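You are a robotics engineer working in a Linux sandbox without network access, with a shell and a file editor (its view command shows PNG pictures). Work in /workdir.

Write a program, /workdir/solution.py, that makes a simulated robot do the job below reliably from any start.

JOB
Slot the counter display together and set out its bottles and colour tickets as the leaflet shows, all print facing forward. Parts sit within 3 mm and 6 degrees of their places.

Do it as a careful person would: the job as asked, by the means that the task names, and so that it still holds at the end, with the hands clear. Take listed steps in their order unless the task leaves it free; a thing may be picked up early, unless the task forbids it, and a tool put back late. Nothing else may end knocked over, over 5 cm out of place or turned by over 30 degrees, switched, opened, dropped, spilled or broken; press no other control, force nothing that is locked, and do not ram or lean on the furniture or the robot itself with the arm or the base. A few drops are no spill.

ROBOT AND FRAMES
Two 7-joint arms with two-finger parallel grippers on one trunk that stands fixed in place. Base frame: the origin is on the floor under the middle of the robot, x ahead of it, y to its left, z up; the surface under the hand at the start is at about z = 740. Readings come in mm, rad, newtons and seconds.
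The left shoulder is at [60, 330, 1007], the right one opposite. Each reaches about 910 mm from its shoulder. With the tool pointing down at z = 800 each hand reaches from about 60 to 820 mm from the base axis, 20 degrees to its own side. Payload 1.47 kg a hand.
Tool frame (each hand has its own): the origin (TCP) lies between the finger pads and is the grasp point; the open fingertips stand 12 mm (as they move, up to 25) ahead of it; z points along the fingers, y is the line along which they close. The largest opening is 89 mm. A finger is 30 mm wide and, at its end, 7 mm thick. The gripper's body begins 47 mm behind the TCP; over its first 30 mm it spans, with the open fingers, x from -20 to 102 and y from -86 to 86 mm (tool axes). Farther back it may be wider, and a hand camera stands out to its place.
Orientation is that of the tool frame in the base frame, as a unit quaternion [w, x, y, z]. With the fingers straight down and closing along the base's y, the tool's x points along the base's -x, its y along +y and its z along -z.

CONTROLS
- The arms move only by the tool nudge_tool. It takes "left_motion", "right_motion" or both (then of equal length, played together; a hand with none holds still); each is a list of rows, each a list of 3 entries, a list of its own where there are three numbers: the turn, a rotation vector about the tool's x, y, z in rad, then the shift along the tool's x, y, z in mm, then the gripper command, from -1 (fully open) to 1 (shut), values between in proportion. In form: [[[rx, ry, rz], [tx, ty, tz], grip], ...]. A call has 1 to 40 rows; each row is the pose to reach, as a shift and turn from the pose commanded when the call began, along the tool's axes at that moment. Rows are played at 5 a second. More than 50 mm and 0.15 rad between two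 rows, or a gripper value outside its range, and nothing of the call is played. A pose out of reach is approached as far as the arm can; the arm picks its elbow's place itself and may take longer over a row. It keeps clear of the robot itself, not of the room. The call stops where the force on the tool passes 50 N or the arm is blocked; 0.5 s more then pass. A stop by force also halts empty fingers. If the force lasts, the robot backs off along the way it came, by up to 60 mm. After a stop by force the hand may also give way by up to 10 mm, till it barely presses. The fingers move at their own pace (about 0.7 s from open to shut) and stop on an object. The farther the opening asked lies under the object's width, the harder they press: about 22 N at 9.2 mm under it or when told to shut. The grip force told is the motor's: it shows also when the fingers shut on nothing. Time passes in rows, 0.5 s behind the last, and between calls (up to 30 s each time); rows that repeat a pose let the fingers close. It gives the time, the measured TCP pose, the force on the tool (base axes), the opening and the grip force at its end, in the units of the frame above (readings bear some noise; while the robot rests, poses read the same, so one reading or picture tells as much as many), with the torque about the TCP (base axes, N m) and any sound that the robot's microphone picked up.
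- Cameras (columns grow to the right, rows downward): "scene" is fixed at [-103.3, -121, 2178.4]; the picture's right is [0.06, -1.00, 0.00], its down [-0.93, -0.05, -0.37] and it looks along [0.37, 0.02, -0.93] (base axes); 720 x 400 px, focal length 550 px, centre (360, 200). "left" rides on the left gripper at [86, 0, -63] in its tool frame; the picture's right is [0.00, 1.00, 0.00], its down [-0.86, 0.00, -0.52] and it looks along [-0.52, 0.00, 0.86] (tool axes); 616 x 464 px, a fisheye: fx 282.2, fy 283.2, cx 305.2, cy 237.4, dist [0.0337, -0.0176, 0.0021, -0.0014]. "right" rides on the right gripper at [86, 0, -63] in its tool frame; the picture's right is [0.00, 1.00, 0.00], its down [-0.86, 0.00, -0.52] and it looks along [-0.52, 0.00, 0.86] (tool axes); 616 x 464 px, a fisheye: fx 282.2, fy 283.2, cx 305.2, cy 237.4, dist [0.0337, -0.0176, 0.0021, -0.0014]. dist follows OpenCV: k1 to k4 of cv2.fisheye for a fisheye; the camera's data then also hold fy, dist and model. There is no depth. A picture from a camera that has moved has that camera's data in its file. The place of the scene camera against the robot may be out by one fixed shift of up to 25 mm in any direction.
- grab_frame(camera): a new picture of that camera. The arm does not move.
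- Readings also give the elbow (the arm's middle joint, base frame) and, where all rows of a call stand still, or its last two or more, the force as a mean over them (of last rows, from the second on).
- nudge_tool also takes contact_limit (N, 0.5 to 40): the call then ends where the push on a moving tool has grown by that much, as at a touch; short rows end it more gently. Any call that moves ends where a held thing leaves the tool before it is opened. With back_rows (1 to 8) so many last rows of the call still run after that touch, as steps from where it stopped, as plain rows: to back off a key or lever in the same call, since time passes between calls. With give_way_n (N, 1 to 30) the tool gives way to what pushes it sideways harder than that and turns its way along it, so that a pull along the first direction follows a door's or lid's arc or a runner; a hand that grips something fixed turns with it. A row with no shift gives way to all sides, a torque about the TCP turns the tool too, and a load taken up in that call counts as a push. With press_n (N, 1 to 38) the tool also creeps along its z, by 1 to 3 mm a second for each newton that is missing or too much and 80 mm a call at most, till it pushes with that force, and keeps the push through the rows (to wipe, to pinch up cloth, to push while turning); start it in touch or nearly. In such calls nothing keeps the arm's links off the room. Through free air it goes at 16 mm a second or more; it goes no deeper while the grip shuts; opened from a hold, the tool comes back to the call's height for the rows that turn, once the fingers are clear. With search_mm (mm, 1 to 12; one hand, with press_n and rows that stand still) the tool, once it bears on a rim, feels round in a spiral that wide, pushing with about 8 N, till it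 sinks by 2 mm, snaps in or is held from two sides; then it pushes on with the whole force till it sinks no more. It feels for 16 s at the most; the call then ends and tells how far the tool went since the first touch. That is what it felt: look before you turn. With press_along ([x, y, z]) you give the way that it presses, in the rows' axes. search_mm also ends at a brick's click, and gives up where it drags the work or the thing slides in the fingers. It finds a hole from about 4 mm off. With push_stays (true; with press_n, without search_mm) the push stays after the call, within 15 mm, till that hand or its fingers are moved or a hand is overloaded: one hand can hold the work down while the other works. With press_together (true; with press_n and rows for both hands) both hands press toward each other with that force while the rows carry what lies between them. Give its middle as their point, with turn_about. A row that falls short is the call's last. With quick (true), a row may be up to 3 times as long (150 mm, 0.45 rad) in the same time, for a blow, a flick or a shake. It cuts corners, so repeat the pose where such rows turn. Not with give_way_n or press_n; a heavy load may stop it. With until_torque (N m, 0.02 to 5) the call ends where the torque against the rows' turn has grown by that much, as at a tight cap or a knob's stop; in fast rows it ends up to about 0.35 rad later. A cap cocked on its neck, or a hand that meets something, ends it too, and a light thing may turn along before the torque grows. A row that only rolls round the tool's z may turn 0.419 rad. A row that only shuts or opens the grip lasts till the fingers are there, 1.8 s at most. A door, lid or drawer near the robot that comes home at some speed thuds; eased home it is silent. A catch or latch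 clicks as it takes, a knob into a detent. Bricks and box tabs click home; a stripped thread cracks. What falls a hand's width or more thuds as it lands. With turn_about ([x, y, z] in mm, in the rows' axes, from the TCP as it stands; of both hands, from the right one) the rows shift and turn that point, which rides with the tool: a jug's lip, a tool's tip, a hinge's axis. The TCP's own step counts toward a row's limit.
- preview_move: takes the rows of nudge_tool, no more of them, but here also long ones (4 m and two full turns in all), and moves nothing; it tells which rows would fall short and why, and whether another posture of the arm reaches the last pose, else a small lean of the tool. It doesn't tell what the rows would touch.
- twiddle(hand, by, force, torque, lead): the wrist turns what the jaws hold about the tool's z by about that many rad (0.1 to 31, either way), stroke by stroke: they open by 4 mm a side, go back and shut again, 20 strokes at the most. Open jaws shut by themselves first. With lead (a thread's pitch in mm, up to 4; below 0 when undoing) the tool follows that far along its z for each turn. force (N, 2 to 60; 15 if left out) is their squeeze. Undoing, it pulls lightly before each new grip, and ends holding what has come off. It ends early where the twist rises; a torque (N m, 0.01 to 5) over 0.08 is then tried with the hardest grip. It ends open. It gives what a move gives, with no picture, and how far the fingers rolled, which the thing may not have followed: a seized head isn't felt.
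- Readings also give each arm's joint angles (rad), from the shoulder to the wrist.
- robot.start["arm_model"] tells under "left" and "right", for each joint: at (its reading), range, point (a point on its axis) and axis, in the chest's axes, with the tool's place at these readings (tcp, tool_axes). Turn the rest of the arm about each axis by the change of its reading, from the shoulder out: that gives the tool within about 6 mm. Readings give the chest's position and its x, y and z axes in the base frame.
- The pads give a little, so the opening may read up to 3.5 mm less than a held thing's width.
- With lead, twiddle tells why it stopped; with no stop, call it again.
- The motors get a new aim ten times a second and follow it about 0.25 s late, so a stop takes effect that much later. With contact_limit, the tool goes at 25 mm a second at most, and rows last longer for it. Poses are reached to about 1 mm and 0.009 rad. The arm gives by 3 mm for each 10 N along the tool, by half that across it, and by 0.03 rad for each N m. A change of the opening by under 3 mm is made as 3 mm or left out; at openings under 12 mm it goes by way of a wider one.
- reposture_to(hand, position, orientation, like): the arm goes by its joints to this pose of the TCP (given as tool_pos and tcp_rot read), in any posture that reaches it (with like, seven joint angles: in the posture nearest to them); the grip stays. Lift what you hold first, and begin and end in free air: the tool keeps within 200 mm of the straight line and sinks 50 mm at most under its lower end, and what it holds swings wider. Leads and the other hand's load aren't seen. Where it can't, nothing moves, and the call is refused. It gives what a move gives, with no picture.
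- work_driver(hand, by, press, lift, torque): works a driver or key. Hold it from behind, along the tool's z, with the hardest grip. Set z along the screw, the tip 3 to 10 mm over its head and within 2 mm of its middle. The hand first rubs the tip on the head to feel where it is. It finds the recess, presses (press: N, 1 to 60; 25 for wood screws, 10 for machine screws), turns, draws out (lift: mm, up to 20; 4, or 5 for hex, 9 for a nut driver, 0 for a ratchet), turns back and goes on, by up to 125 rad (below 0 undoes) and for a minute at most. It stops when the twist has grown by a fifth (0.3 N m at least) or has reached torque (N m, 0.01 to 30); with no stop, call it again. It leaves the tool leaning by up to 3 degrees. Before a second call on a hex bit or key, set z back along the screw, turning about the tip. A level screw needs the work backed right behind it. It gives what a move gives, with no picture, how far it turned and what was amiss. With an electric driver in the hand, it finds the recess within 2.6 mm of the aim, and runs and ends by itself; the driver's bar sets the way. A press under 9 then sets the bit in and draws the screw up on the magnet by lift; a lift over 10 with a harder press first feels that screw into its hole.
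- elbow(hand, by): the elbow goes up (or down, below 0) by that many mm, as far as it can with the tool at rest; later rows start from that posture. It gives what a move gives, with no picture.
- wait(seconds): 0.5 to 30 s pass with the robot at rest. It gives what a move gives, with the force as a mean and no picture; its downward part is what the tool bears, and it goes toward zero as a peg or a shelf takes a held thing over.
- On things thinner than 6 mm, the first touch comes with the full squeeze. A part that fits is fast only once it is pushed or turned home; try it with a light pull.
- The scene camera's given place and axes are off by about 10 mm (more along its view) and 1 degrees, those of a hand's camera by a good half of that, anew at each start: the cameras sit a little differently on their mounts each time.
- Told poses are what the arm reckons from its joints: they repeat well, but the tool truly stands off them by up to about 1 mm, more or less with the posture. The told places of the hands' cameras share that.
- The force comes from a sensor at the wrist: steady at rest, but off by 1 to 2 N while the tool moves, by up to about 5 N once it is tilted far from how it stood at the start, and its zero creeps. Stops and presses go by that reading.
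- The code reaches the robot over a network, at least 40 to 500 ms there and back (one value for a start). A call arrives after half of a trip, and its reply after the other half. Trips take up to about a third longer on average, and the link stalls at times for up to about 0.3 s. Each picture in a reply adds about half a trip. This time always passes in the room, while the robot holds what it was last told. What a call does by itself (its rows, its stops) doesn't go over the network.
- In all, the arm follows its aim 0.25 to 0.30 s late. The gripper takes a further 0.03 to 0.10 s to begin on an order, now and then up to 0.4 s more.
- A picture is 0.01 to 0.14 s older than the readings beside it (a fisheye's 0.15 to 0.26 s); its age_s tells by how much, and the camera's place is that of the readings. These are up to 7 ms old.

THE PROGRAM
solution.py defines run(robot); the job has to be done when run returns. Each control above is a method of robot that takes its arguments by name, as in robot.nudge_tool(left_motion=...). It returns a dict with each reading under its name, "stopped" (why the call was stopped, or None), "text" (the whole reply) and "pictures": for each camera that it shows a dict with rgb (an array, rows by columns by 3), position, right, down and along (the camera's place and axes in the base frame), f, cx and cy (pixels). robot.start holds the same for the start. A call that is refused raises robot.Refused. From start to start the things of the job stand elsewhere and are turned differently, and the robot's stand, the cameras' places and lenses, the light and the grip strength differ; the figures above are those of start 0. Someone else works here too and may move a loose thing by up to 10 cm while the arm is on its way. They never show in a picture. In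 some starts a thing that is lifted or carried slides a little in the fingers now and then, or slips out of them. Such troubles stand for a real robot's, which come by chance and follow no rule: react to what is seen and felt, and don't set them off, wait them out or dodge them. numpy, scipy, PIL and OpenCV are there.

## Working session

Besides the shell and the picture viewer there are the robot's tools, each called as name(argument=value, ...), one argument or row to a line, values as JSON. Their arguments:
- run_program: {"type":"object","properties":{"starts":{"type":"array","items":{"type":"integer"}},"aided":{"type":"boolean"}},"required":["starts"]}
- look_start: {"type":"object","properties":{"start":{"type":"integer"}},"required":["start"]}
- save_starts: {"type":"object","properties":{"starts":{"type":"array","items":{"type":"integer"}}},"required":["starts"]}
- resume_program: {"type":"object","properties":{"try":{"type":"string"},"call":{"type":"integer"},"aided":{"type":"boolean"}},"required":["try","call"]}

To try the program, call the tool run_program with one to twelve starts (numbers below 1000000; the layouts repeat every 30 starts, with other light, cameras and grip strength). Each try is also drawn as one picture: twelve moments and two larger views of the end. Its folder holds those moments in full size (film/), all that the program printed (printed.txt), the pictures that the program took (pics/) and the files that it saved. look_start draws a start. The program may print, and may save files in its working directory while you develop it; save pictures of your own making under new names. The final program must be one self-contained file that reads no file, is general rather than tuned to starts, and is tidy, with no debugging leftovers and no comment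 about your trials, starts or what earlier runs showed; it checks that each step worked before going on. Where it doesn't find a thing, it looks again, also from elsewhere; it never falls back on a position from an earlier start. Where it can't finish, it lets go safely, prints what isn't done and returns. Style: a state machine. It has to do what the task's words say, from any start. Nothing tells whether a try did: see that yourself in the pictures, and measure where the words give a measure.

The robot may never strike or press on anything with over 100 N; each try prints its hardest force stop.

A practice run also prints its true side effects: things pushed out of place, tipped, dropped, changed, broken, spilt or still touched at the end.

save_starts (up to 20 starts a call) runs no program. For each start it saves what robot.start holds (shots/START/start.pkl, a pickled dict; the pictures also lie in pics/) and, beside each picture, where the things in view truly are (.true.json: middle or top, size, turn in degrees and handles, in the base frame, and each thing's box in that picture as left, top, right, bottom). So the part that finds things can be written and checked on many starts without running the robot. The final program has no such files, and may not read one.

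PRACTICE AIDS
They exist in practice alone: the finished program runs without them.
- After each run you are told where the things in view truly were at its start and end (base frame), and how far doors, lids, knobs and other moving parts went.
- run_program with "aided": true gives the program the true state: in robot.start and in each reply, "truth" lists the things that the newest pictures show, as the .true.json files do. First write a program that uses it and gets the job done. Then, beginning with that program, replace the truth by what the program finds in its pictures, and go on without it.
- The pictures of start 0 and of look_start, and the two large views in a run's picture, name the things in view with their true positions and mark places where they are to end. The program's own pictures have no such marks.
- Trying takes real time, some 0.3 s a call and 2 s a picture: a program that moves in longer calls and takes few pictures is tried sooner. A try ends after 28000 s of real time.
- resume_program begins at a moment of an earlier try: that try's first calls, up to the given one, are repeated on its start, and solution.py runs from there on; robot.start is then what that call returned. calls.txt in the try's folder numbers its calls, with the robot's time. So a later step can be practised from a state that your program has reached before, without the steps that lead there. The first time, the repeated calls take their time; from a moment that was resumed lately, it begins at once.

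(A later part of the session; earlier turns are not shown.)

View /workdir/w/sheet0.png

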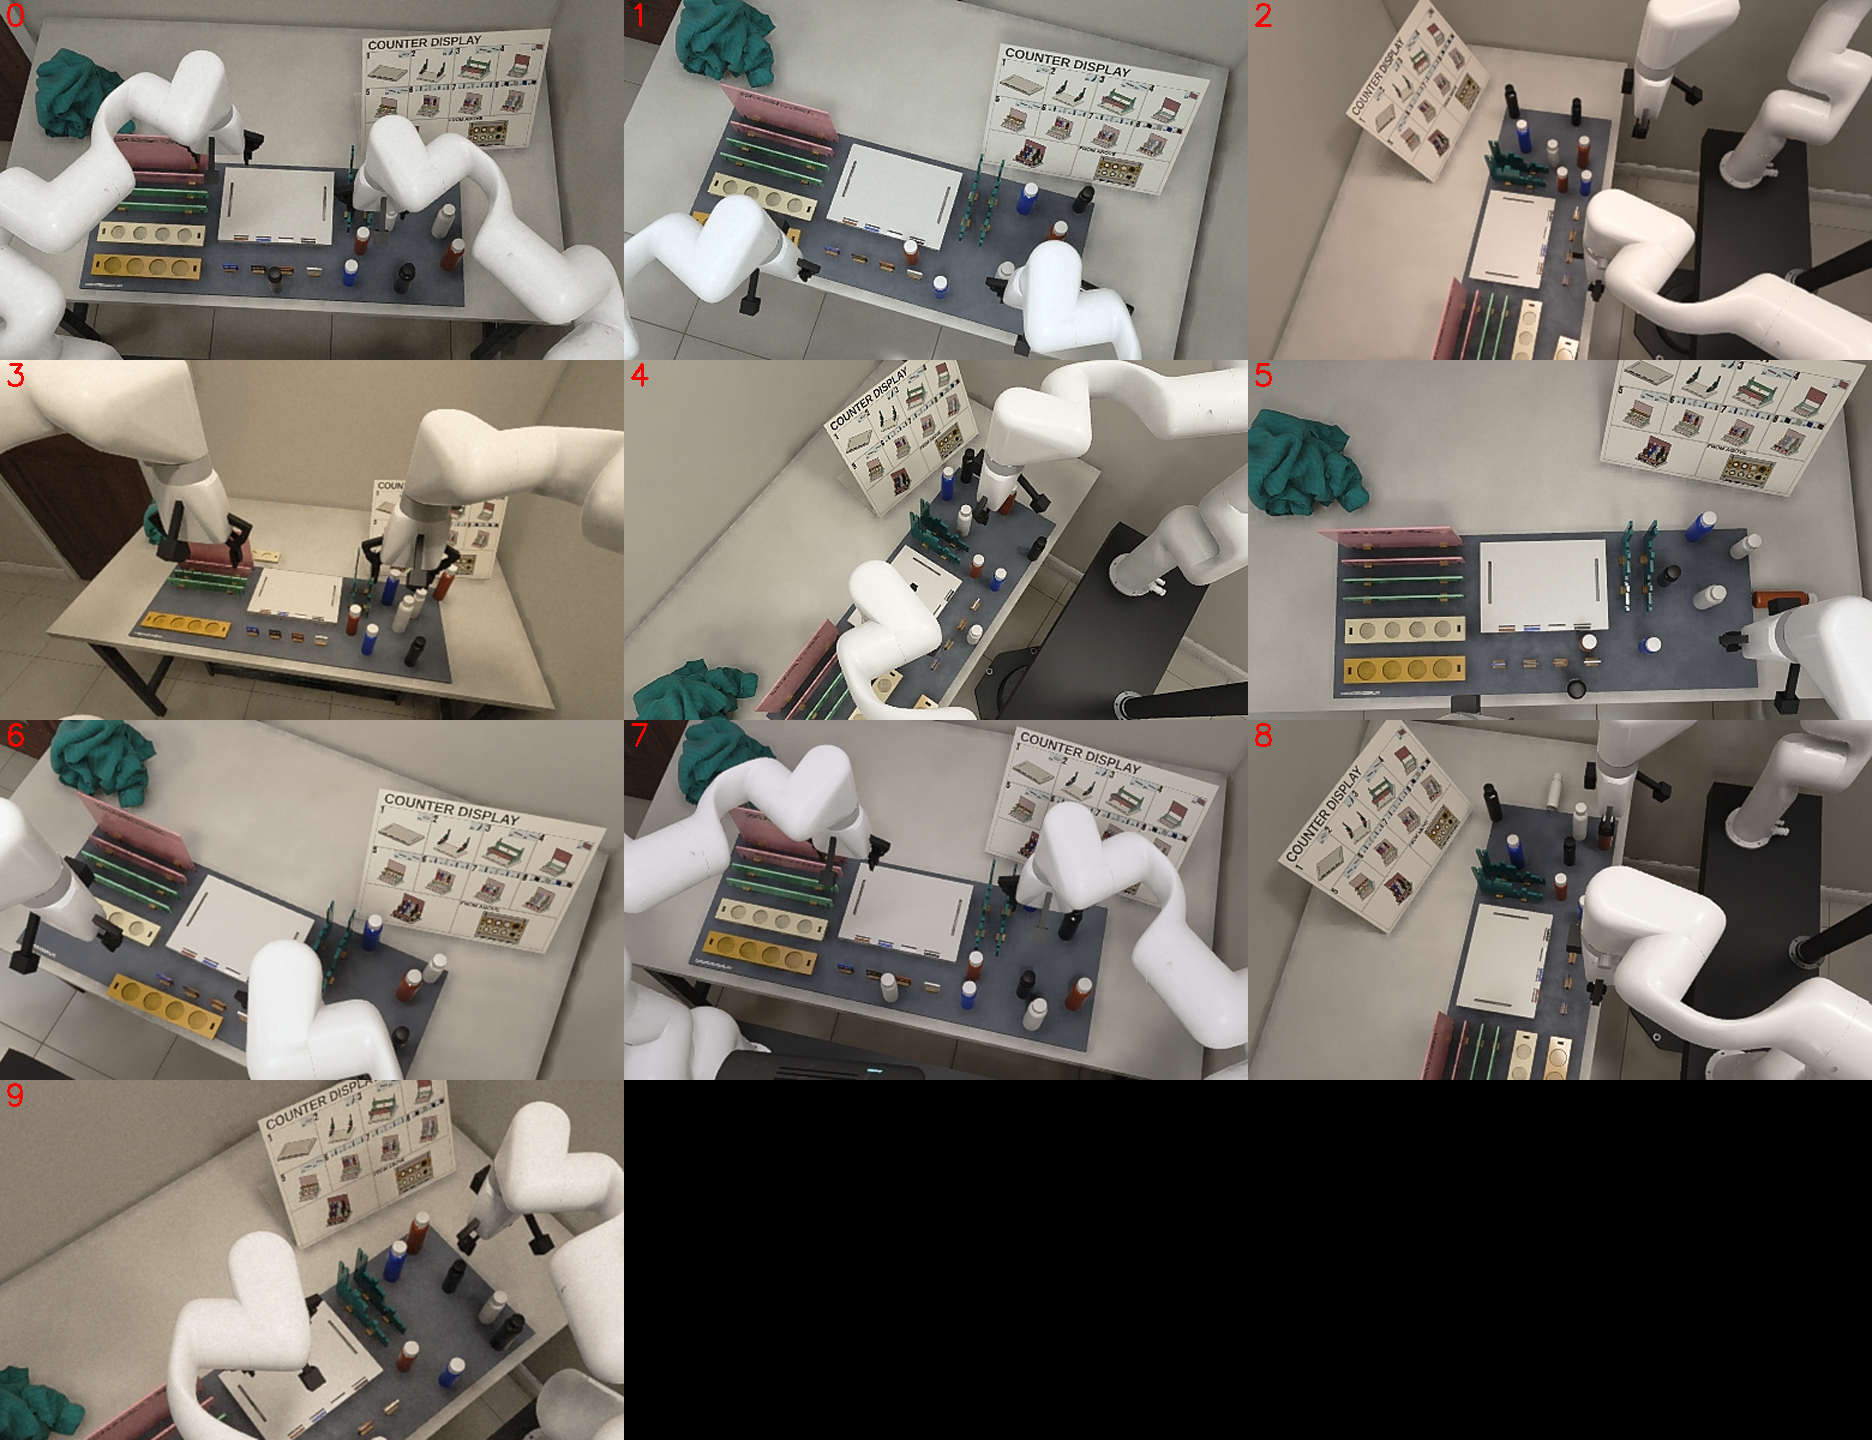

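View /workdir/w/a.png

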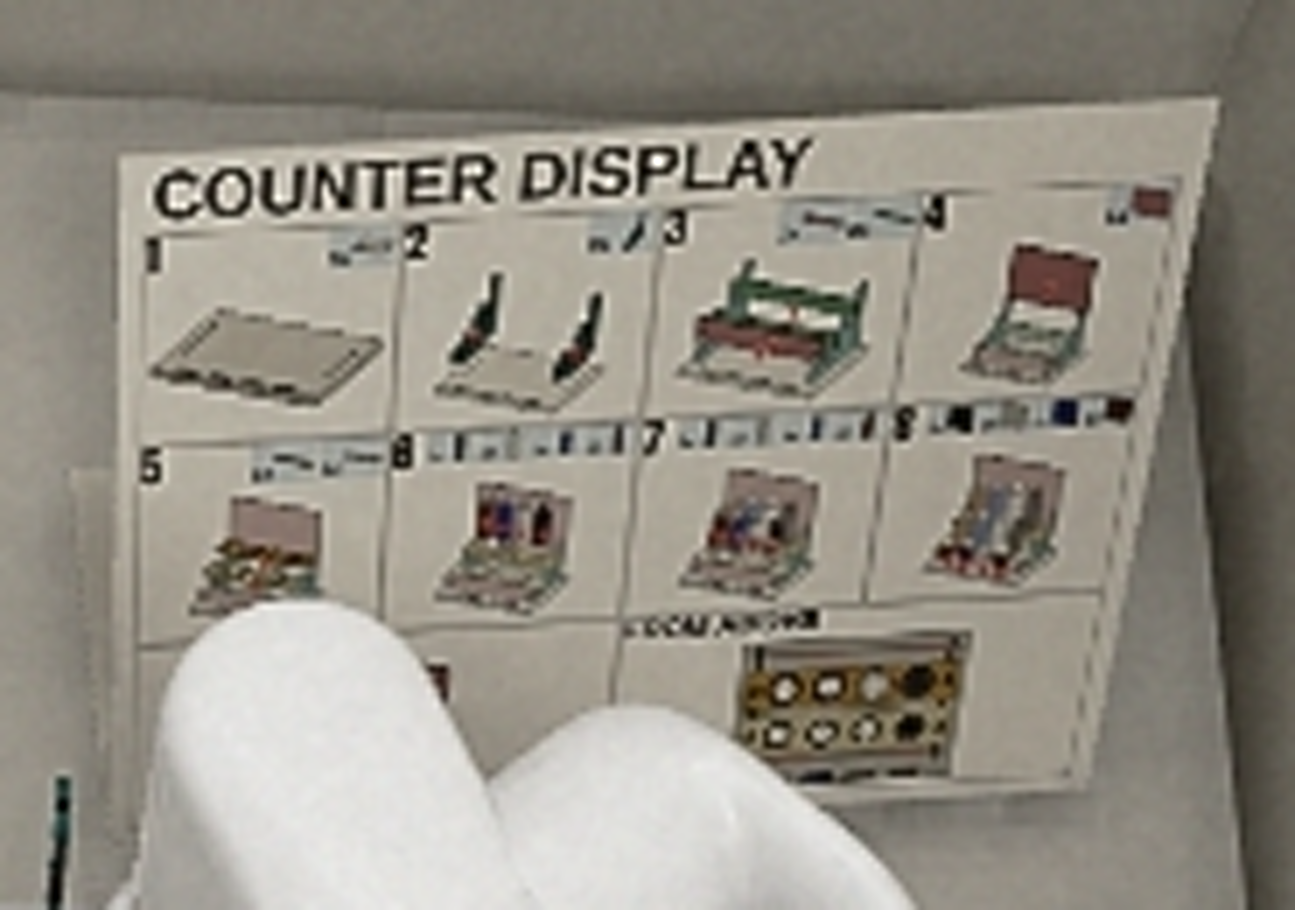

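View /workdir/w/sheet1.png

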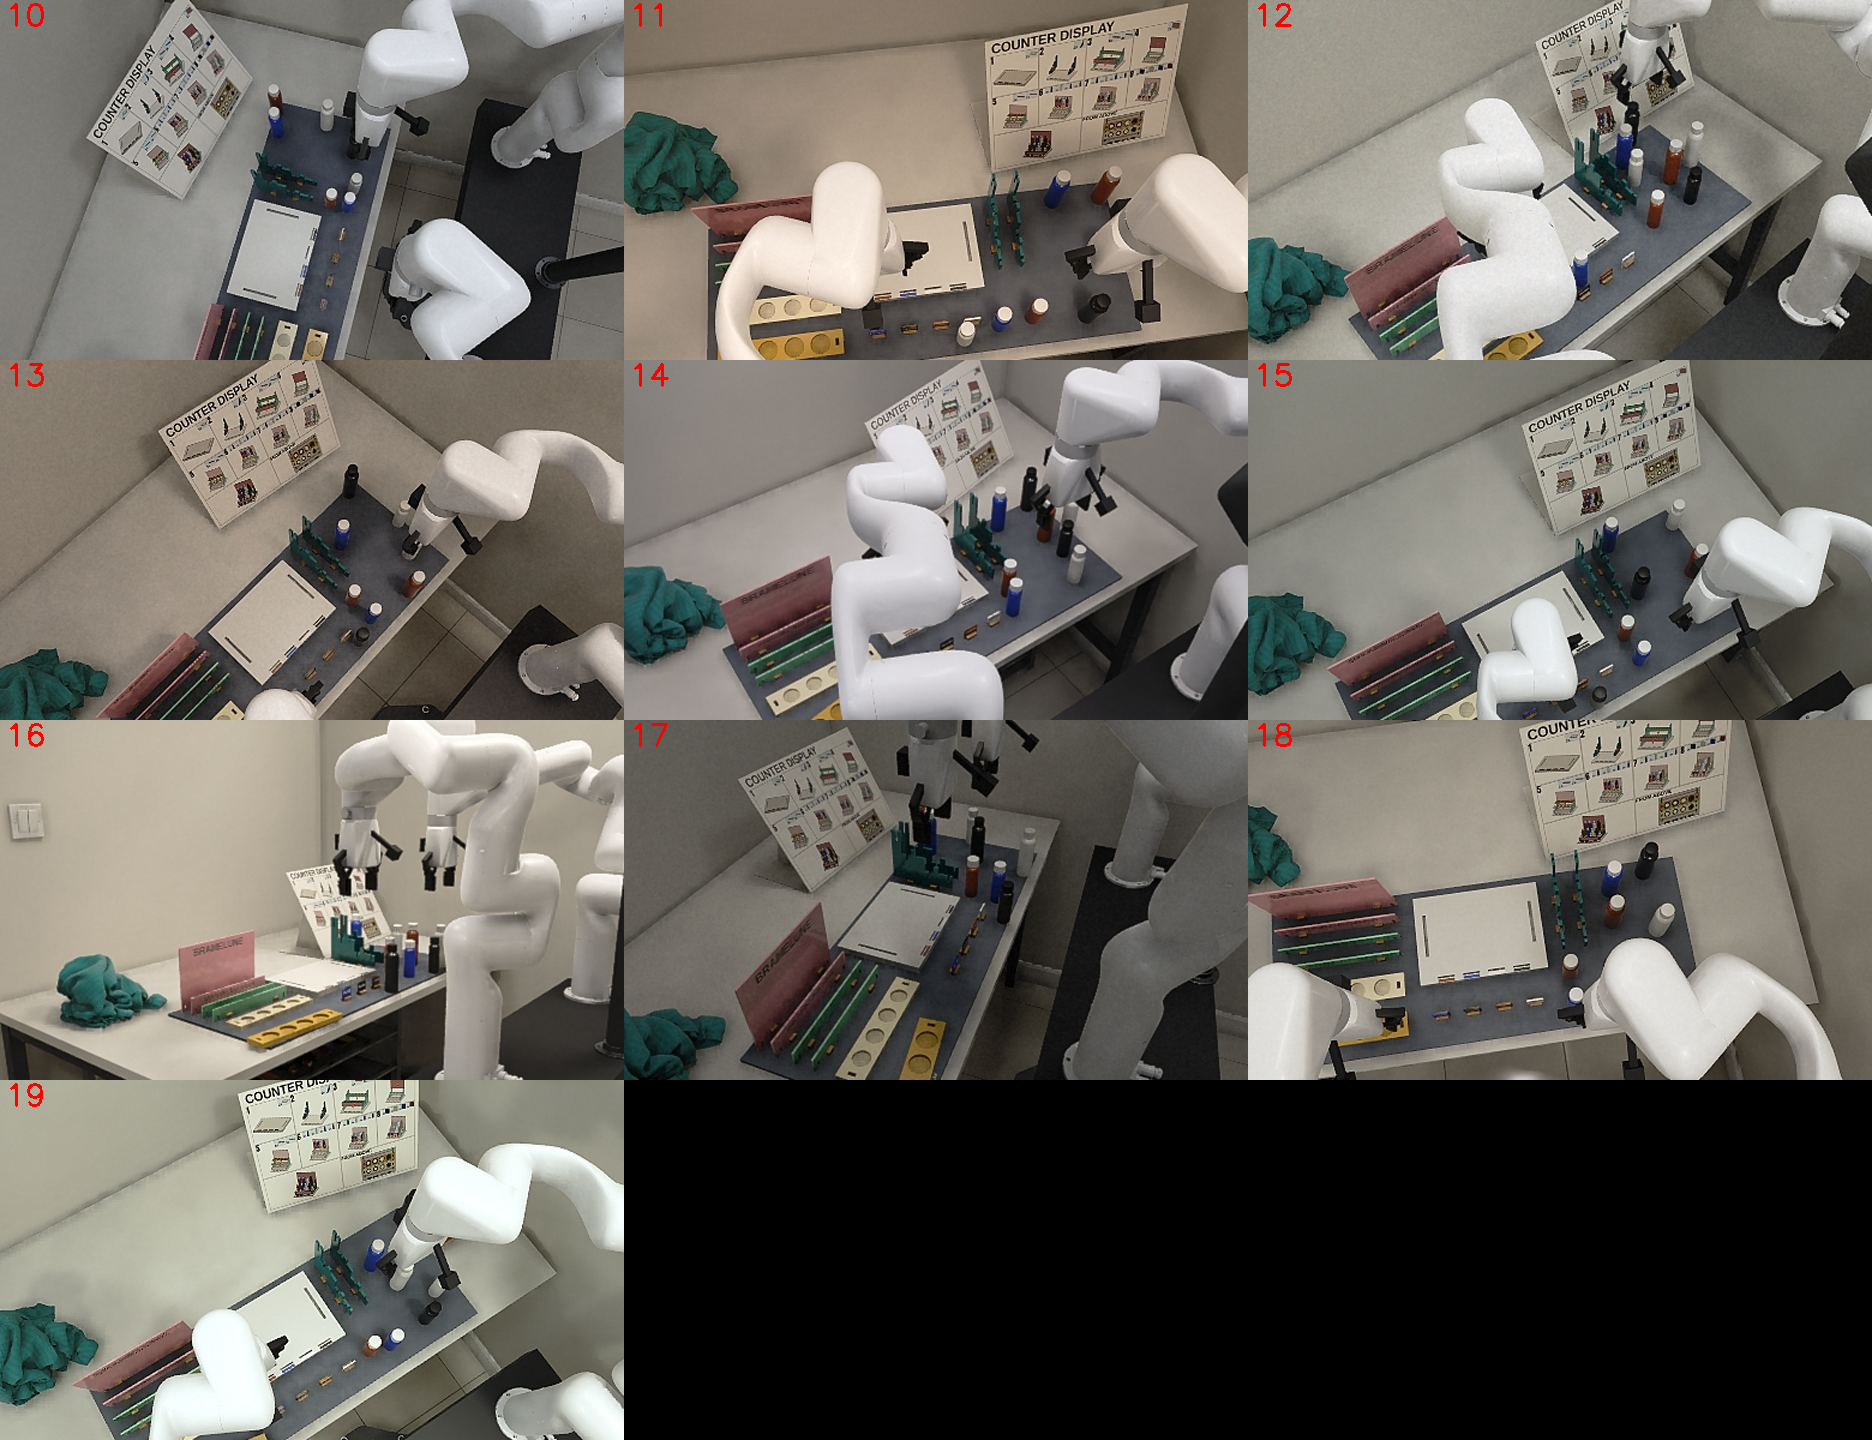

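View /workdir/w/sheet2.png

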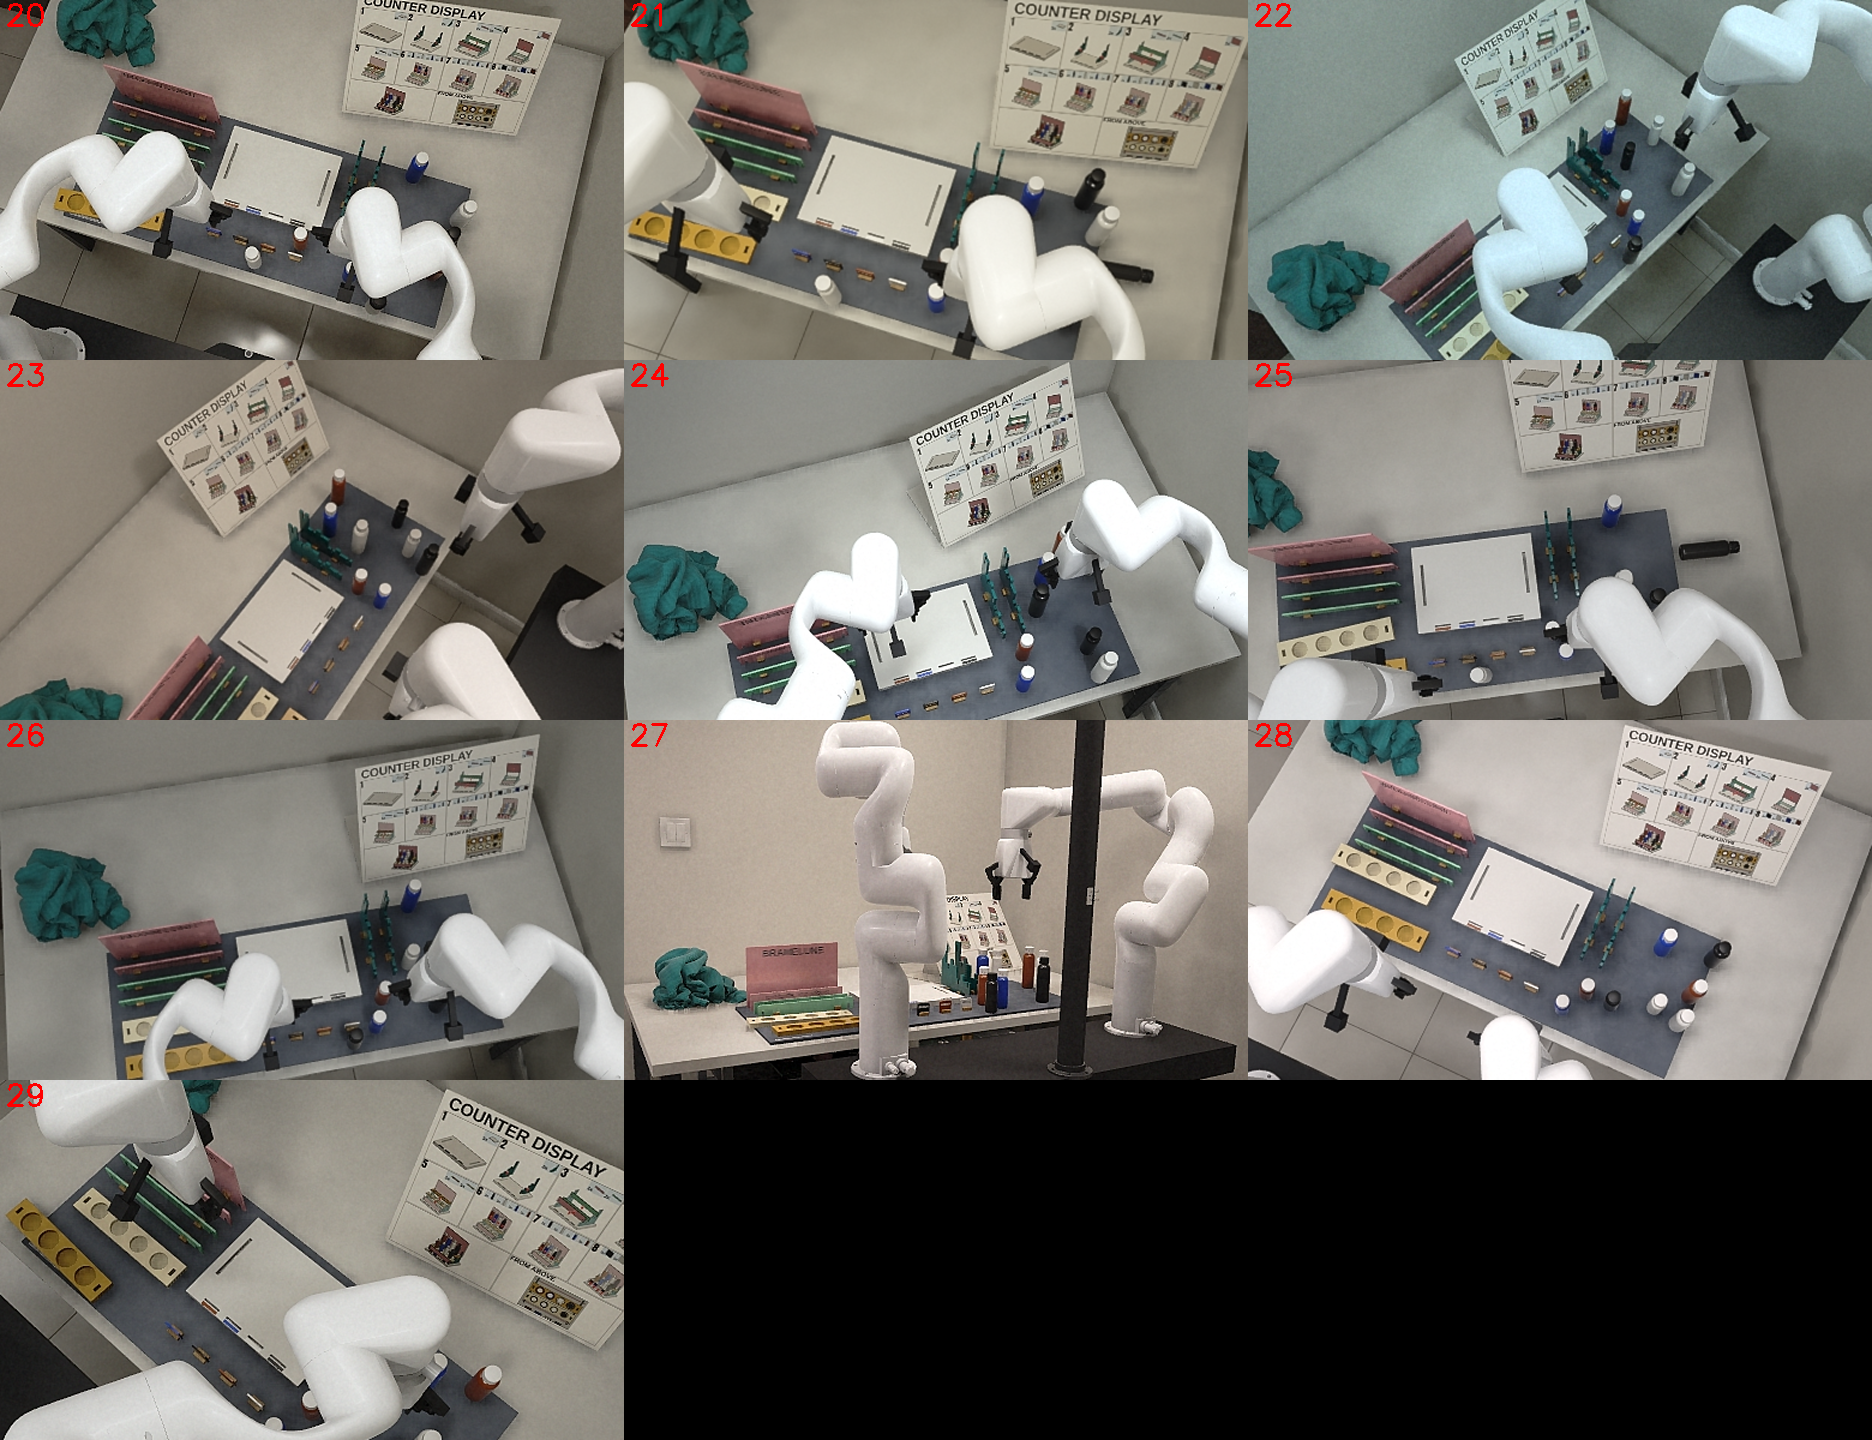

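```bash
cd /workdir; cat > w/tr.py <<'E'
import json,pickle
def truth(i):
    out=[]
    for c in ('scene','left','right'):
        for t in json.load(open(f'/workdir/shots/{i}/pics/000_{c}.true.json'))['things']:
            t={k:v for k,v in t.items() if k!='box'}
            if t not in out: out.append(t)
    return out
if __name__=='__main__':
  for i in range(30):
    s=pickle.load(open(f'/workdir/shots/{i}/start.pkl','rb'))
    T=truth(i)
    ab={'stepped side panel':'P','tall header sign':'H','low front sign':'F','cross rail':'R','cream display tier':'C','gold display tier':'G','small dummy bottle':'s','tall dummy bottle':'t'}
    T.sort(key=lambda t:'PHFRCGst'.find(ab.get(t['name'],'?')))
    print(i,len(T),' '.join(f"{ab.get(t['name'],t['name'])}({t['centre'][0]:.0f},{t['centre'][1]:.0f},{t['centre'][2]:.0f}"+(f",y{t['yaw']:.0f}" if t['name'][-6:]!='bottle' or t['tilt']>5 else '')+(f",T{t['tilt']}" if t['tilt'] else '')+")" for t in T))
E
python3 w/tr.py
```

```text
0 16 P(552,-175,819,y-90) P(552,-221,819,y-90) H(625,285,828,y-90,T2) F(590,285,770,y-90) R(552,285,764,y-90) R(514,285,764,y-90) C(448,285,754,y-90) G(366,285,754,y-90) s(436,-205,800) s(358,-181,800) s(499,-267,800) s(334,-17,800) t(409,-408,812) t(626,-328,812) t(490,-390,812) t(348,-301,812)
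1 16 P(702,-75,819,y-90) P(702,-121,819,y-90) H(775,385,828,y-90,T2) F(740,385,770,y-90) R(702,385,764,y-90) R(664,385,764,y-90) C(598,385,754,y-90) G(509,395,754,y-84) s(557,16,800) s(501,-65,800) s(564,-302,800) s(779,-312,800) t(677,-272,812) t(742,-193,812) t(563,-189,812) t(585,-412,758,y172,T91)
2 16 P(702,-175,819,y-90) P(702,-221,819,y-90) H(775,285,828,y-90,T2) F(740,285,770,y-90) R(702,285,764,y-90) R(664,285,764,y-90) C(598,285,754,y-90) G(502,365,754,y-97) s(574,-181,800) s(508,-181,800) s(615,-263,800) s(570,-415,800) t(528,-272,812) t(707,-298,812) t(471,-53,812) t(767,-415,812)
3 16 P(652,-25,819,y-90) P(652,-71,819,y-90) H(726,435,828,y-90,T2) F(690,435,770,y-90) R(652,435,764,y-90) R(614,435,764,y-90) C(808,368,746,y89) G(466,435,754,y-90) s(524,-31,800) s(468,-77,800) s(619,-207,800) s(452,-191,800) t(706,-293,812) t(657,-132,812) t(560,-164,812) t(734,-218,812)
4 16 P(552,-75,819,y-90) P(552,-121,819,y-90) H(626,385,828,y-90,T2) F(590,385,770,y-90) R(552,385,764,y-90) R(514,385,764,y-90) C(448,385,754,y-90) G(330,394,754,y-90) s(424,-81,800) s(358,-81,800) s(329,77,800) s(317,-217,800) t(460,-296,812) t(624,-239,812) t(523,-170,812) t(609,-321,812)
5 16 P(702,-75,819,y-90) P(702,-121,819,y-90) H(775,385,828,y-90,T2) F(740,385,770,y-90) R(702,385,764,y-90) R(664,385,764,y-90) C(598,385,754,y-90) G(516,385,754,y-90) s(559,8,800) s(551,-114,800) s(747,-320,800) s(690,-160,800) t(642,-409,758,y179,T90) t(788,-228,812) t(644,-237,812) t(470,35,812)
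6 16 P(602,-25,819,y-90) P(602,-71,819,y-90) H(676,435,828,y-90,T2) F(640,435,770,y-90) R(602,435,764,y-90) R(564,435,764,y-90) C(498,435,754,y-90) G(372,215,754,y-87) s(474,-31,800) s(408,-31,800) s(671,-261,800) s(505,-249,800) t(610,-227,812) t(684,-115,812) t(373,-155,812) t(407,-220,812)
7 16 P(502,-75,819,y-90) P(502,-121,819,y-90) H(575,385,828,y-90,T2) F(540,385,770,y-90) R(502,385,764,y-90) R(464,385,764,y-90) C(398,385,754,y-90) G(316,385,754,y-90) s(374,-81,800) s(308,-81,800) s(288,82,800) s(358,-193,800) t(358,-301,812) t(566,-172,812) t(296,-222,812) t(515,-261,812)
8 16 P(652,-25,819,y-90) P(652,-71,819,y-90) H(725,435,828,y-90,T2) F(690,435,770,y-90) R(652,435,764,y-90) R(614,435,764,y-90) C(548,435,754,y-90) G(466,435,754,y-90) s(528,-49,800) s(462,-3,800) s(597,-348,756,y0,T90) s(523,-150,800) t(439,-212,812) t(655,-119,812) t(509,-231,812) t(742,-250,812)
9 16 P(502,-225,819,y-90) P(502,-271,819,y-90) H(575,235,828,y-90,T2) F(540,235,770,y-90) R(502,235,764,y-90) R(464,235,764,y-90) C(398,235,754,y-90) G(311,323,754,y95) s(374,-231,800) s(298,-276,800) s(348,-436,800) s(446,-421,800) t(564,-423,812) t(542,-343,812) t(271,-64,812) t(291,-416,812)
10 16 P(652,-25,819,y-90) P(652,-71,819,y-90) H(725,435,828,y-90,T2) F(690,435,770,y-90) R(652,435,764,y-90) R(614,435,764,y-90) C(548,435,754,y-90) G(466,435,754,y-90) s(524,-31,800) s(476,-33,800) s(472,-87,800) s(508,-258,800) t(741,-260,812) t(722,-198,812) t(593,-256,812) t(500,-192,812)
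11 16 P(552,-25,819,y-90) P(552,-71,819,y-90) H(625,435,828,y-90,T2) F(590,435,770,y-90) R(552,435,764,y-90) R(514,435,764,y-90) C(448,435,754,y-90) G(366,435,754,y-90) s(366,-75,800) s(359,-5,800) s(340,69,800) s(525,-288,800) t(612,-274,812) t(616,-169,812) t(468,-233,812) t(355,-187,812)
12 16 P(552,-175,819,y-90) P(552,-221,819,y-90) H(626,285,828,y-90,T2) F(590,285,770,y-90) R(552,285,764,y-90) R(514,285,764,y-90) C(433,277,754,y-89) G(366,285,754,y-90) s(414,-222,800) s(404,8,800) s(532,-274,800) s(408,-336,800) t(482,-345,812) t(592,-293,812) t(490,-423,812) t(636,-359,812)
13 16 P(652,-125,819,y-90) P(652,-171,819,y-90) H(725,335,828,y-90,T2) F(690,335,770,y-90) R(652,335,764,y-90) R(614,335,764,y-90) C(544,379,754,y-90) G(457,302,754,y-97) s(524,-131,800) s(458,-131,800) s(580,-382,800) s(441,-68,800) t(434,-252,812) t(650,-228,812) t(501,-333,812) t(735,-355,812)
14 16 P(602,-125,819,y-90) P(602,-171,819,y-90) H(675,335,828,y-90,T2) F(640,335,770,y-90) R(602,335,764,y-90) R(564,335,764,y-90) C(498,335,754,y-90) G(396,426,754,y-80) s(474,-131,800) s(422,-106,800) s(420,-289,800) s(499,-324,800) t(567,-321,812) t(663,-247,812) t(555,-387,812) t(680,-358,812)
15 16 P(602,-75,819,y-90) P(602,-121,819,y-90) H(675,385,828,y-90,T2) F(640,385,770,y-90) R(602,385,764,y-90) R(564,385,764,y-90) C(498,385,754,y-90) G(416,385,754,y-90) s(474,-81,800) s(408,-81,800) s(656,-334,800) s(371,51,800) t(529,-305,812) t(684,-167,812) t(432,-247,812) t(546,-164,812)
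16 16 P(702,-175,819,y-90) P(702,-221,819,y-90) H(775,285,828,y-90,T2) F(740,285,770,y-90) R(702,285,764,y-90) R(664,285,764,y-90) C(598,285,754,y-90) G(482,326,754,y86) s(574,-181,800) s(508,-181,800) s(649,-337,800) s(476,-261,800) t(569,-294,812) t(787,-309,812) t(491,-322,812) t(472,-37,812)
17 16 P(552,-75,819,y-90) P(552,-121,819,y-90) H(625,385,828,y-90,T2) F(590,385,770,y-90) R(552,385,764,y-90) R(514,385,764,y-90) C(448,385,754,y-90) G(347,463,754,y98) s(424,-81,800) s(358,-81,800) s(502,-329,800) s(321,-8,800) t(629,-298,812) t(593,-231,812) t(323,-223,812) t(458,-238,812)
18 16 P(652,-25,819,y-90) P(652,-71,819,y-90) H(725,435,828,y-90,T2) F(690,435,770,y-90) R(652,435,764,y-90) R(614,435,764,y-90) C(548,435,754,y-90) G(466,435,754,y-90) s(524,-31,800) s(458,-31,800) s(480,-205,800) s(458,-128,800) t(621,-136,812) t(692,-143,812) t(590,-228,812) t(721,-222,812)
19 16 P(552,-125,819,y-90) P(552,-171,819,y-90) H(625,335,828,y-90,T2) F(590,335,770,y-90) R(552,335,764,y-90) R(514,335,764,y-90) C(448,335,754,y-90) G(347,320,754,y-101) s(377,-114,800) s(362,-165,800) s(412,-336,800) s(369,-273,800) t(519,-476,758,y0,T90) t(554,-242,812) t(479,-269,812) t(613,-388,812)
20 16 P(602,-175,819,y-90) P(602,-221,819,y-90) H(675,285,828,y-90,T2) F(640,285,770,y-90) R(602,285,764,y-90) R(564,285,764,y-90) C(498,285,754,y-90) G(402,335,754,y95) s(455,-103,800) s(416,-229,800) s(384,-17,800) s(554,-417,800) t(477,-405,812) t(687,-306,812) t(612,-432,812) t(365,-300,812)
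21 16 P(652,-75,819,y-90) P(652,-121,819,y-90) H(725,385,828,y-90,T2) F(690,385,770,y-90) R(652,385,764,y-90) R(614,385,764,y-90) C(548,385,754,y-90) G(446,409,754,y92) s(524,-81,800) s(458,-81,800) s(414,108,800) s(621,-398,756,y7,T90) t(505,-307,812) t(692,-193,812) t(675,-332,812) t(741,-294,812)
22 16 P(602,-175,819,y-90) P(602,-221,819,y-90) H(675,285,828,y-90,T2) F(640,285,770,y-90) R(602,285,764,y-90) R(564,285,764,y-90) C(498,285,754,y-90) G(409,363,754,y99) s(474,-181,800) s(414,-162,800) s(569,-415,800) s(566,-296,800) t(682,-401,812) t(642,-293,812) t(410,-343,812) t(367,-97,812)
23 16 P(702,-75,819,y-90) P(702,-121,819,y-90) H(775,385,828,y-90,T2) F(740,385,770,y-90) R(702,385,764,y-90) R(664,385,764,y-90) C(598,385,754,y-90) G(516,385,754,y-90) s(574,-81,800) s(508,-81,800) s(523,-248,800) s(592,-306,800) t(768,-274,812) t(729,-178,812) t(640,-182,812) t(466,-225,812)
24 16 P(552,-175,819,y-90) P(552,-221,819,y-90) H(625,285,828,y-90,T2) F(590,285,770,y-90) R(552,285,764,y-90) R(514,285,764,y-90) C(448,285,754,y-90) G(366,285,754,y-90) s(426,-204,800) s(358,-181,800) s(583,-423,800) s(398,-349,800) t(639,-373,812) t(587,-310,812) t(331,-351,812) t(519,-271,812)
25 16 P(602,-125,819,y-90) P(602,-171,819,y-90) H(675,335,828,y-90,T2) F(640,335,770,y-90) R(602,335,764,y-90) R(564,335,764,y-90) C(496,357,754,y96) G(416,335,754,y-90) s(455,-110,800) s(408,-131,800) s(383,47,800) s(494,-329,800) t(415,-280,812) t(689,-265,812) t(535,-264,812) t(592,-471,758,y179,T90)
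26 16 P(602,-25,819,y-90) P(602,-71,819,y-90) H(675,435,828,y-90,T2) F(640,435,770,y-90) R(602,435,764,y-90) R(564,435,764,y-90) C(498,435,754,y-90) G(416,435,754,y-90) s(474,-31,800) s(412,-4,800) s(547,-110,800) s(384,52,800) t(581,-207,812) t(690,-143,812) t(512,-284,812) t(436,-152,812)
27 16 P(552,-125,819,y-90) P(552,-171,819,y-90) H(625,335,828,y-90,T2) F(590,335,770,y-90) R(552,335,764,y-90) R(514,335,764,y-90) C(447,373,754,y-95) G(366,335,754,y-90) s(404,-125,800) s(355,-152,800) s(636,-326,800) s(327,-99,800) t(529,-370,812) t(549,-215,812) t(456,-366,812) t(363,-296,812)
28 16 P(702,-175,819,y-90) P(702,-221,819,y-90) H(776,285,828,y-90,T2) F(740,285,770,y-90) R(702,285,764,y-90) R(664,285,764,y-90) C(621,318,754,y89) G(516,285,754,y-90) s(561,-215,800) s(508,-181,800) s(593,-364,800) s(560,-274,800) t(649,-426,812) t(723,-329,812) t(581,-424,812) t(745,-441,812)
29 16 P(502,-225,819,y-90) P(502,-271,819,y-90) H(575,235,828,y-90,T2) F(540,235,770,y-90) R(502,235,764,y-90) R(464,235,764,y-90) C(398,235,754,y-90) G(295,315,754,y-93) s(374,-231,800) s(306,-215,800) s(298,-372,800) s(377,-378,800) t(581,-417,812) t(542,-343,812) t(443,-408,812) t(355,-458,812)
```

```bash
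cd /workdir; cat > w/lib0.py <<'E'
import numpy as np, pickle, cv2
from scipy.spatial.transform import Rotation as Rot
def q2R(q): return Rot.from_quat([q[1],q[2],q[3],q[0]]).as_matrix()
DOWN=np.diag([-1.,1,-1])
def Rz(d): return Rot.from_euler('z',d,degrees=True).as_matrix()
def Ry(d): return Rot.from_euler('y',d,degrees=True).as_matrix()
def Rx(d): return Rot.from_euler('x',d,degrees=True).as_matrix()
CAMP=np.array([86,0,-63.])
class B:
    def __init__(s,robot):
        s.r=robot; s.last=robot.start; s.g={'left':-1,'right':-1}; s.n=0
    def pose(s,h): return np.array(s.last[h+'_tool_pos']),q2R(s.last[h+'_tcp_rot'])
    def move(s,h,p,R=None,g=None,step=45,**kw):
        p0,R0=s.pose(h); p=np.array(p,float)
        if R is None: R=R0
        if g is not None: s.g[h]=g
        d=R0.T@(p-p0); w=Rot.from_matrix(R0.T@R).as_rotvec()
        n=int(max(1,np.ceil(np.linalg.norm(d)/step),np.ceil(np.linalg.norm(w)/0.14)))
        rows=[[list(w*k/n),list(d*k/n),s.g[h]] for k in range(1,n+1)]
        s.last=s.r.nudge_tool(**{h+'_motion':rows},**kw)
        p1,R1=s.pose(h)
        print(h,np.round(p,1),'->',p1,'rot err',np.round(Rot.from_matrix(R1.T@R).magnitude(),3),s.last['stopped'],'F',s.last[h+'_wrist_force'],'op',s.last[h+'_opening'],list(s.last.get('pictures',{})))
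        return s.last
    def shot(s,h,name):
        r=s.r.grab_frame(camera=h)
        pickle.dump({'pic':r['pictures'][h],'truth':r.get('truth'),'pose':s.pose(h) if h!='scene' else None},open(f'{name}.pkl','wb'))
        return r
    def look(s,h,cam,R,name):
        s.move(h,np.array(cam)-R@CAMP,R); return s.shot(h,name)
E
cat w/lib0.py > solution.py; cat >> solution.py <<'E'
def run(robot):
    b=B(robot)
    r=b.move('left',[450,250,1050],DOWN); print(r['text']); print(r.keys())
    b.move('right',[550,-330,1060],DOWN)
    r=b.look('right',[620,-400,1080],Ry(-25)@DOWN,'leaf0'); print(r['text']); print(r.keys())
    b.look('right',[720,-330,1020],Ry(-25)@DOWN,'leaf1')
    b.look('right',[700,-450,1020],Ry(-25)@DOWN,'leaf2')
    b.look('right',[450,-400,1100],DOWN,'r3')
    b.shot('scene','sc')
    b.look('left',[400,20,950],DOWN,'base0')
    b.look('left',[320,20,900],DOWN,'tick0')
    b.look('left',[320,285,900],DOWN,'tier0')
    b.look('left',[420,285,930],DOWN,'rail0')
    b.move('left',[500,100,1000],DOWN)
    b.look('left',[552,30,930],Rz(-90)@Ry(-20)@DOWN,'panel0')
E
```

```text
(no output)
```

run_program(
  starts=[0],
  aided=true,
)

```text
start 0: the program ran to its end; ended at 26 s after 22 calls; force stops 0; side effects: none; picture: runs/003_start0/film.png
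truly, at the start (base frame, mm): stepped side panel middle [552.0, -175.0, 819.0], turned -90.0 degrees; stepped side panel middle [552.0, -221.0, 819.0], turned -90.0 degrees; tall header sign middle [625.0, 285.0, 828.0], turned -90.0 degrees; low front sign middle [590.0, 285.0, 770.0], turned -90.0 degrees; cross rail middle [552.0, 285.0, 764.0], turned -90.0 degrees; cross rail middle [514.0, 285.0, 764.0], turned -90.0 degrees; cream display tier middle [448.0, 285.0, 754.0], turned -90.0 degrees; small dummy bottle middle [436.0, -205.0, 800.0], turned 144.0 degrees; small dummy bottle middle [358.0, -181.0, 800.0], turned -90.0 degrees; small dummy bottle middle [499.0, -267.0, 800.0], turned 12.0 degrees; small dummy bottle middle [334.0, -17.0, 800.0], turned 128.0 degrees; gold display tier middle [366.0, 285.0, 754.0], turned -90.0 degrees; tall dummy bottle middle [409.0, -408.0, 812.0], turned -12.0 degrees; tall dummy bottle middle [626.0, -328.0, 812.0], turned -16.0 degrees; tall dummy bottle middle [490.0, -390.0, 812.0], turned 96.0 degrees; tall dummy bottle middle [348.0, -301.0, 812.0], turned -115.0 degrees
truly, at the end (base frame, mm): stepped side panel middle [552.0, -175.0, 819.0], turned -90.0 degrees; stepped side panel middle [552.0, -221.0, 819.0], turned -90.0 degrees; tall header sign middle [625.0, 285.0, 828.0], turned -90.0 degrees; low front sign middle [590.0, 285.0, 770.0], turned -90.0 degrees; cross rail middle [552.0, 285.0, 764.0], turned -90.0 degrees; cross rail middle [514.0, 285.0, 764.0], turned -90.0 degrees; cream display tier middle [448.0, 285.0, 754.0], turned -90.0 degrees; small dummy bottle middle [436.0, -205.0, 800.0], turned 144.0 degrees; small dummy bottle middle [358.0, -181.0, 800.0], turned -90.0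 degrees; small dummy bottle middle [499.0, -267.0, 800.0], turned 12.0 degrees; small dummy bottle middle [334.0, -17.0, 800.0], turned 128.0 degrees; gold display tier middle [366.0, 285.0, 754.0], turned -90.0 degrees; tall dummy bottle middle [409.0, -408.0, 812.0], turned -12.0 degrees; tall dummy bottle middle [626.0, -328.0, 812.0], turned -16.0 degrees; tall dummy bottle middle [490.0, -390.0, 812.0], turned 96.0 degrees; tall dummy bottle middle [348.0, -301.0, 812.0], turned -115.0 degrees
left [ 450.  250. 1050.] -> [ 449.4  250.2 1050. ] rot err 0.003 None F [-0.3, 0.0, 0.4] op 88.8 []
clock: 1.6
left_tool_pos: [449.4, 250.2, 1050.0]
left_tcp_rot: [0.0, -0.001, 1.0, -0.001]
left_wrist_force: [-0.3, 0.0, 0.4]
left_ft_torque: [0.01, -0.04, 0.0]
left_opening: 88.8
left_finger_force: 0.1
left_joint angles: [-0.019, -0.283, 0.192, 2.087, 0.056, 1.332, -2.988]
left_elbow: [28.2, 319.0, 1303.0]
right_tool_pos: [407.5, -218.9, 1036.4]
right_tcp_rot: [0.001, 0.0, 1.0, 0.0]
right_wrist_force: [0.1, -0.1, 0.1]
right_ft_torque: [0.01, 0.03, 0.0]
right_opening: 88.8
right_finger_force: 0.1
right_joint angles: [1.368, -0.628, -0.815, 2.201, -0.449, 1.421, -2.41]
right_elbow: [69.0, -478.1, 1265.0]
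left joints allow a turn about the tool's z of: [0.0, -6.283]
chest position: [-0.1, -0.1, 1007.2]
chest axes: [[1.0, 0.0001, 0.0], [-0.0001, 1.0, 0.0], [0.0, 0.0, 1.0]]
dict_keys(['stopped', 'text', 'clock', 'left_tool_pos', 'left_tcp_rot', 'left_wrist_force', 'left_ft_torque', 'left_opening', 'left_finger_force', 'left_joint angles', 'left_elbow', 'right_tool_pos', 'right_tcp_rot', 'right_wrist_force', 'right_ft_torque', 'right_opening', 'right_finger_force', 'right_joint angles', 'right_elbow', "left joints allow a turn about the tool's z of", 'chest position', 'chest axes', 'truth', 'pictures'])
right [ 550. -330. 1060.] -> [ 549.9 -330.3 1059.7] rot err 0.0 None F [0.2, -0.4, 0.0] op 88.8 []
right [ 724.6 -400.  1059.2] -> [ 724.3 -399.5 1058.9] rot err 0.006 None F [-0.1, 0.3, 0.2] op 88.8 []
taken
dict_keys(['stopped', 'text', 'taken', 'truth', 'pictures'])
right [ 824.6 -330.   999.2] -> [ 825.  -331.4 1000.3] rot err 0.002 None F [-1.2, -0.6, 1.6] op 88.8 []
right [ 804.6 -450.   999.2] -> [ 805.1 -447.2  999.2] rot err 0.007 None F [-0.2, 1.2, -0.1] op 88.8 []
right [ 536. -400. 1037.] -> [ 536.3 -400.9 1036.9] rot err 0.006 None F [0.1, 0.3, -0.1] op 88.8 []
left [486.  20. 887.] -> [486.   21.1 887.6] rot err 0.002 None F [0.2, 0.0, 0.3] op 88.8 []
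left [406.  20. 837.] -> [406.   18.9 836.2] rot err 0.002 None F [0.0, 0.1, 0.1] op 88.8 []
left [406. 285. 837.] -> [406.7 286.2 837.7] rot err 0.002 None F [-0.1, 0.1, 0.0] op 88.8 []
left [506. 285. 867.] -> [507.3 284.4 866.4] rot err 0.003 None F [-0.1, 0.2, 0.0] op 88.8 []
left [ 500.  100. 1000.] -> [498.6  99.5 999.9] rot err 0.004 None F [-0.3, 0.0, 0.2] op 88.8 []
left [552.  -72.4 900.2] -> [540.5 -35.3 920.8] rot err 0.343 None F [0.1, 0.3, 0.0] op 88.8 []
```

```bash
cd /workdir; ls -R runs/003_start0; cat runs/003_start0/calls.txt | head -30; cat > w/v.py <<'E'
import sys,pickle,cv2,numpy as np
# usage: v.py out scale files...
out=sys.argv[1]; sc=float(sys.argv[2]); ims=[]
for f in sys.argv[3:]:
    d=pickle.load(open(f,'rb')); im=d['pic']['rgb'][::-1,::-1,::-1]
    ims.append(cv2.resize(np.ascontiguousarray(im),None,fx=sc,fy=sc,interpolation=cv2.INTER_CUBIC))
n=len(ims); c=1 if n==1 else 2 if n<=4 else 3
ims+=[ims[0]*0]*(-n%c)
cv2.imwrite(out,np.vstack([np.hstack(ims[i:i+c]) for i in range(0,len(ims),c)]))
E
cd runs/003_start0; python3 ../../w/v.py ../../w/a.png 2.5 leaf1.pkl;  python3 ../../w/v.py ../../w/b.png 2.5 leaf2.pkl
```

```text
runs/003_start0:
base0.pkl
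calls.txt
film
film.png
leaf0.pkl
leaf1.pkl
leaf2.pkl
panel0.pkl
pics
printed.txt
r3.pkl
rail0.pkl
sc.pkl
solution.py
tick0.pkl
tier0.pkl

runs/003_start0/film:
00_0s.png
01_5s.png
02_5s.png
03_11s.png
04_11s.png
05_11s.png
06_11s.png
07_17s.png
08_17s.png
09_23s.png
10_23s.png
11_26s.png

runs/003_start0/pics:
000_left.json
000_left.png
000_right.json
000_right.png
000_scene.json
000_scene.png
005_right.json
005_right.png
007_right.json
007_right.png
009_right.json
009_right.png
012_right.json
012_right.png
013_scene.json
013_scene.png
015_left.json
015_left.png
018_left.json
018_left.png
020_left.json
020_left.png
022_left.json
022_left.png
026_left.json
026_left.png
1 1.6 s nudge_tool
2 3.5 s nudge_tool
3 5.2 s nudge_tool
4 5.3 s grab_frame
5 6.9 s nudge_tool
6 7.0 s grab_frame
7 8.4 s nudge_tool
8 8.6 s grab_frame
9 10.9 s nudge_tool
10 11.1 s grab_frame
11 11.3 s grab_frame
12 14.3 s nudge_tool
13 14.4 s grab_frame
14 16.6 s nudge_tool
15 16.8 s grab_frame
16 18.9 s nudge_tool
17 19.0 s grab_frame
18 20.4 s nudge_tool
19 20.6 s grab_frame
20 22.6 s nudge_tool
21 26.1 s nudge_tool
22 26.3 s grab_frame
```

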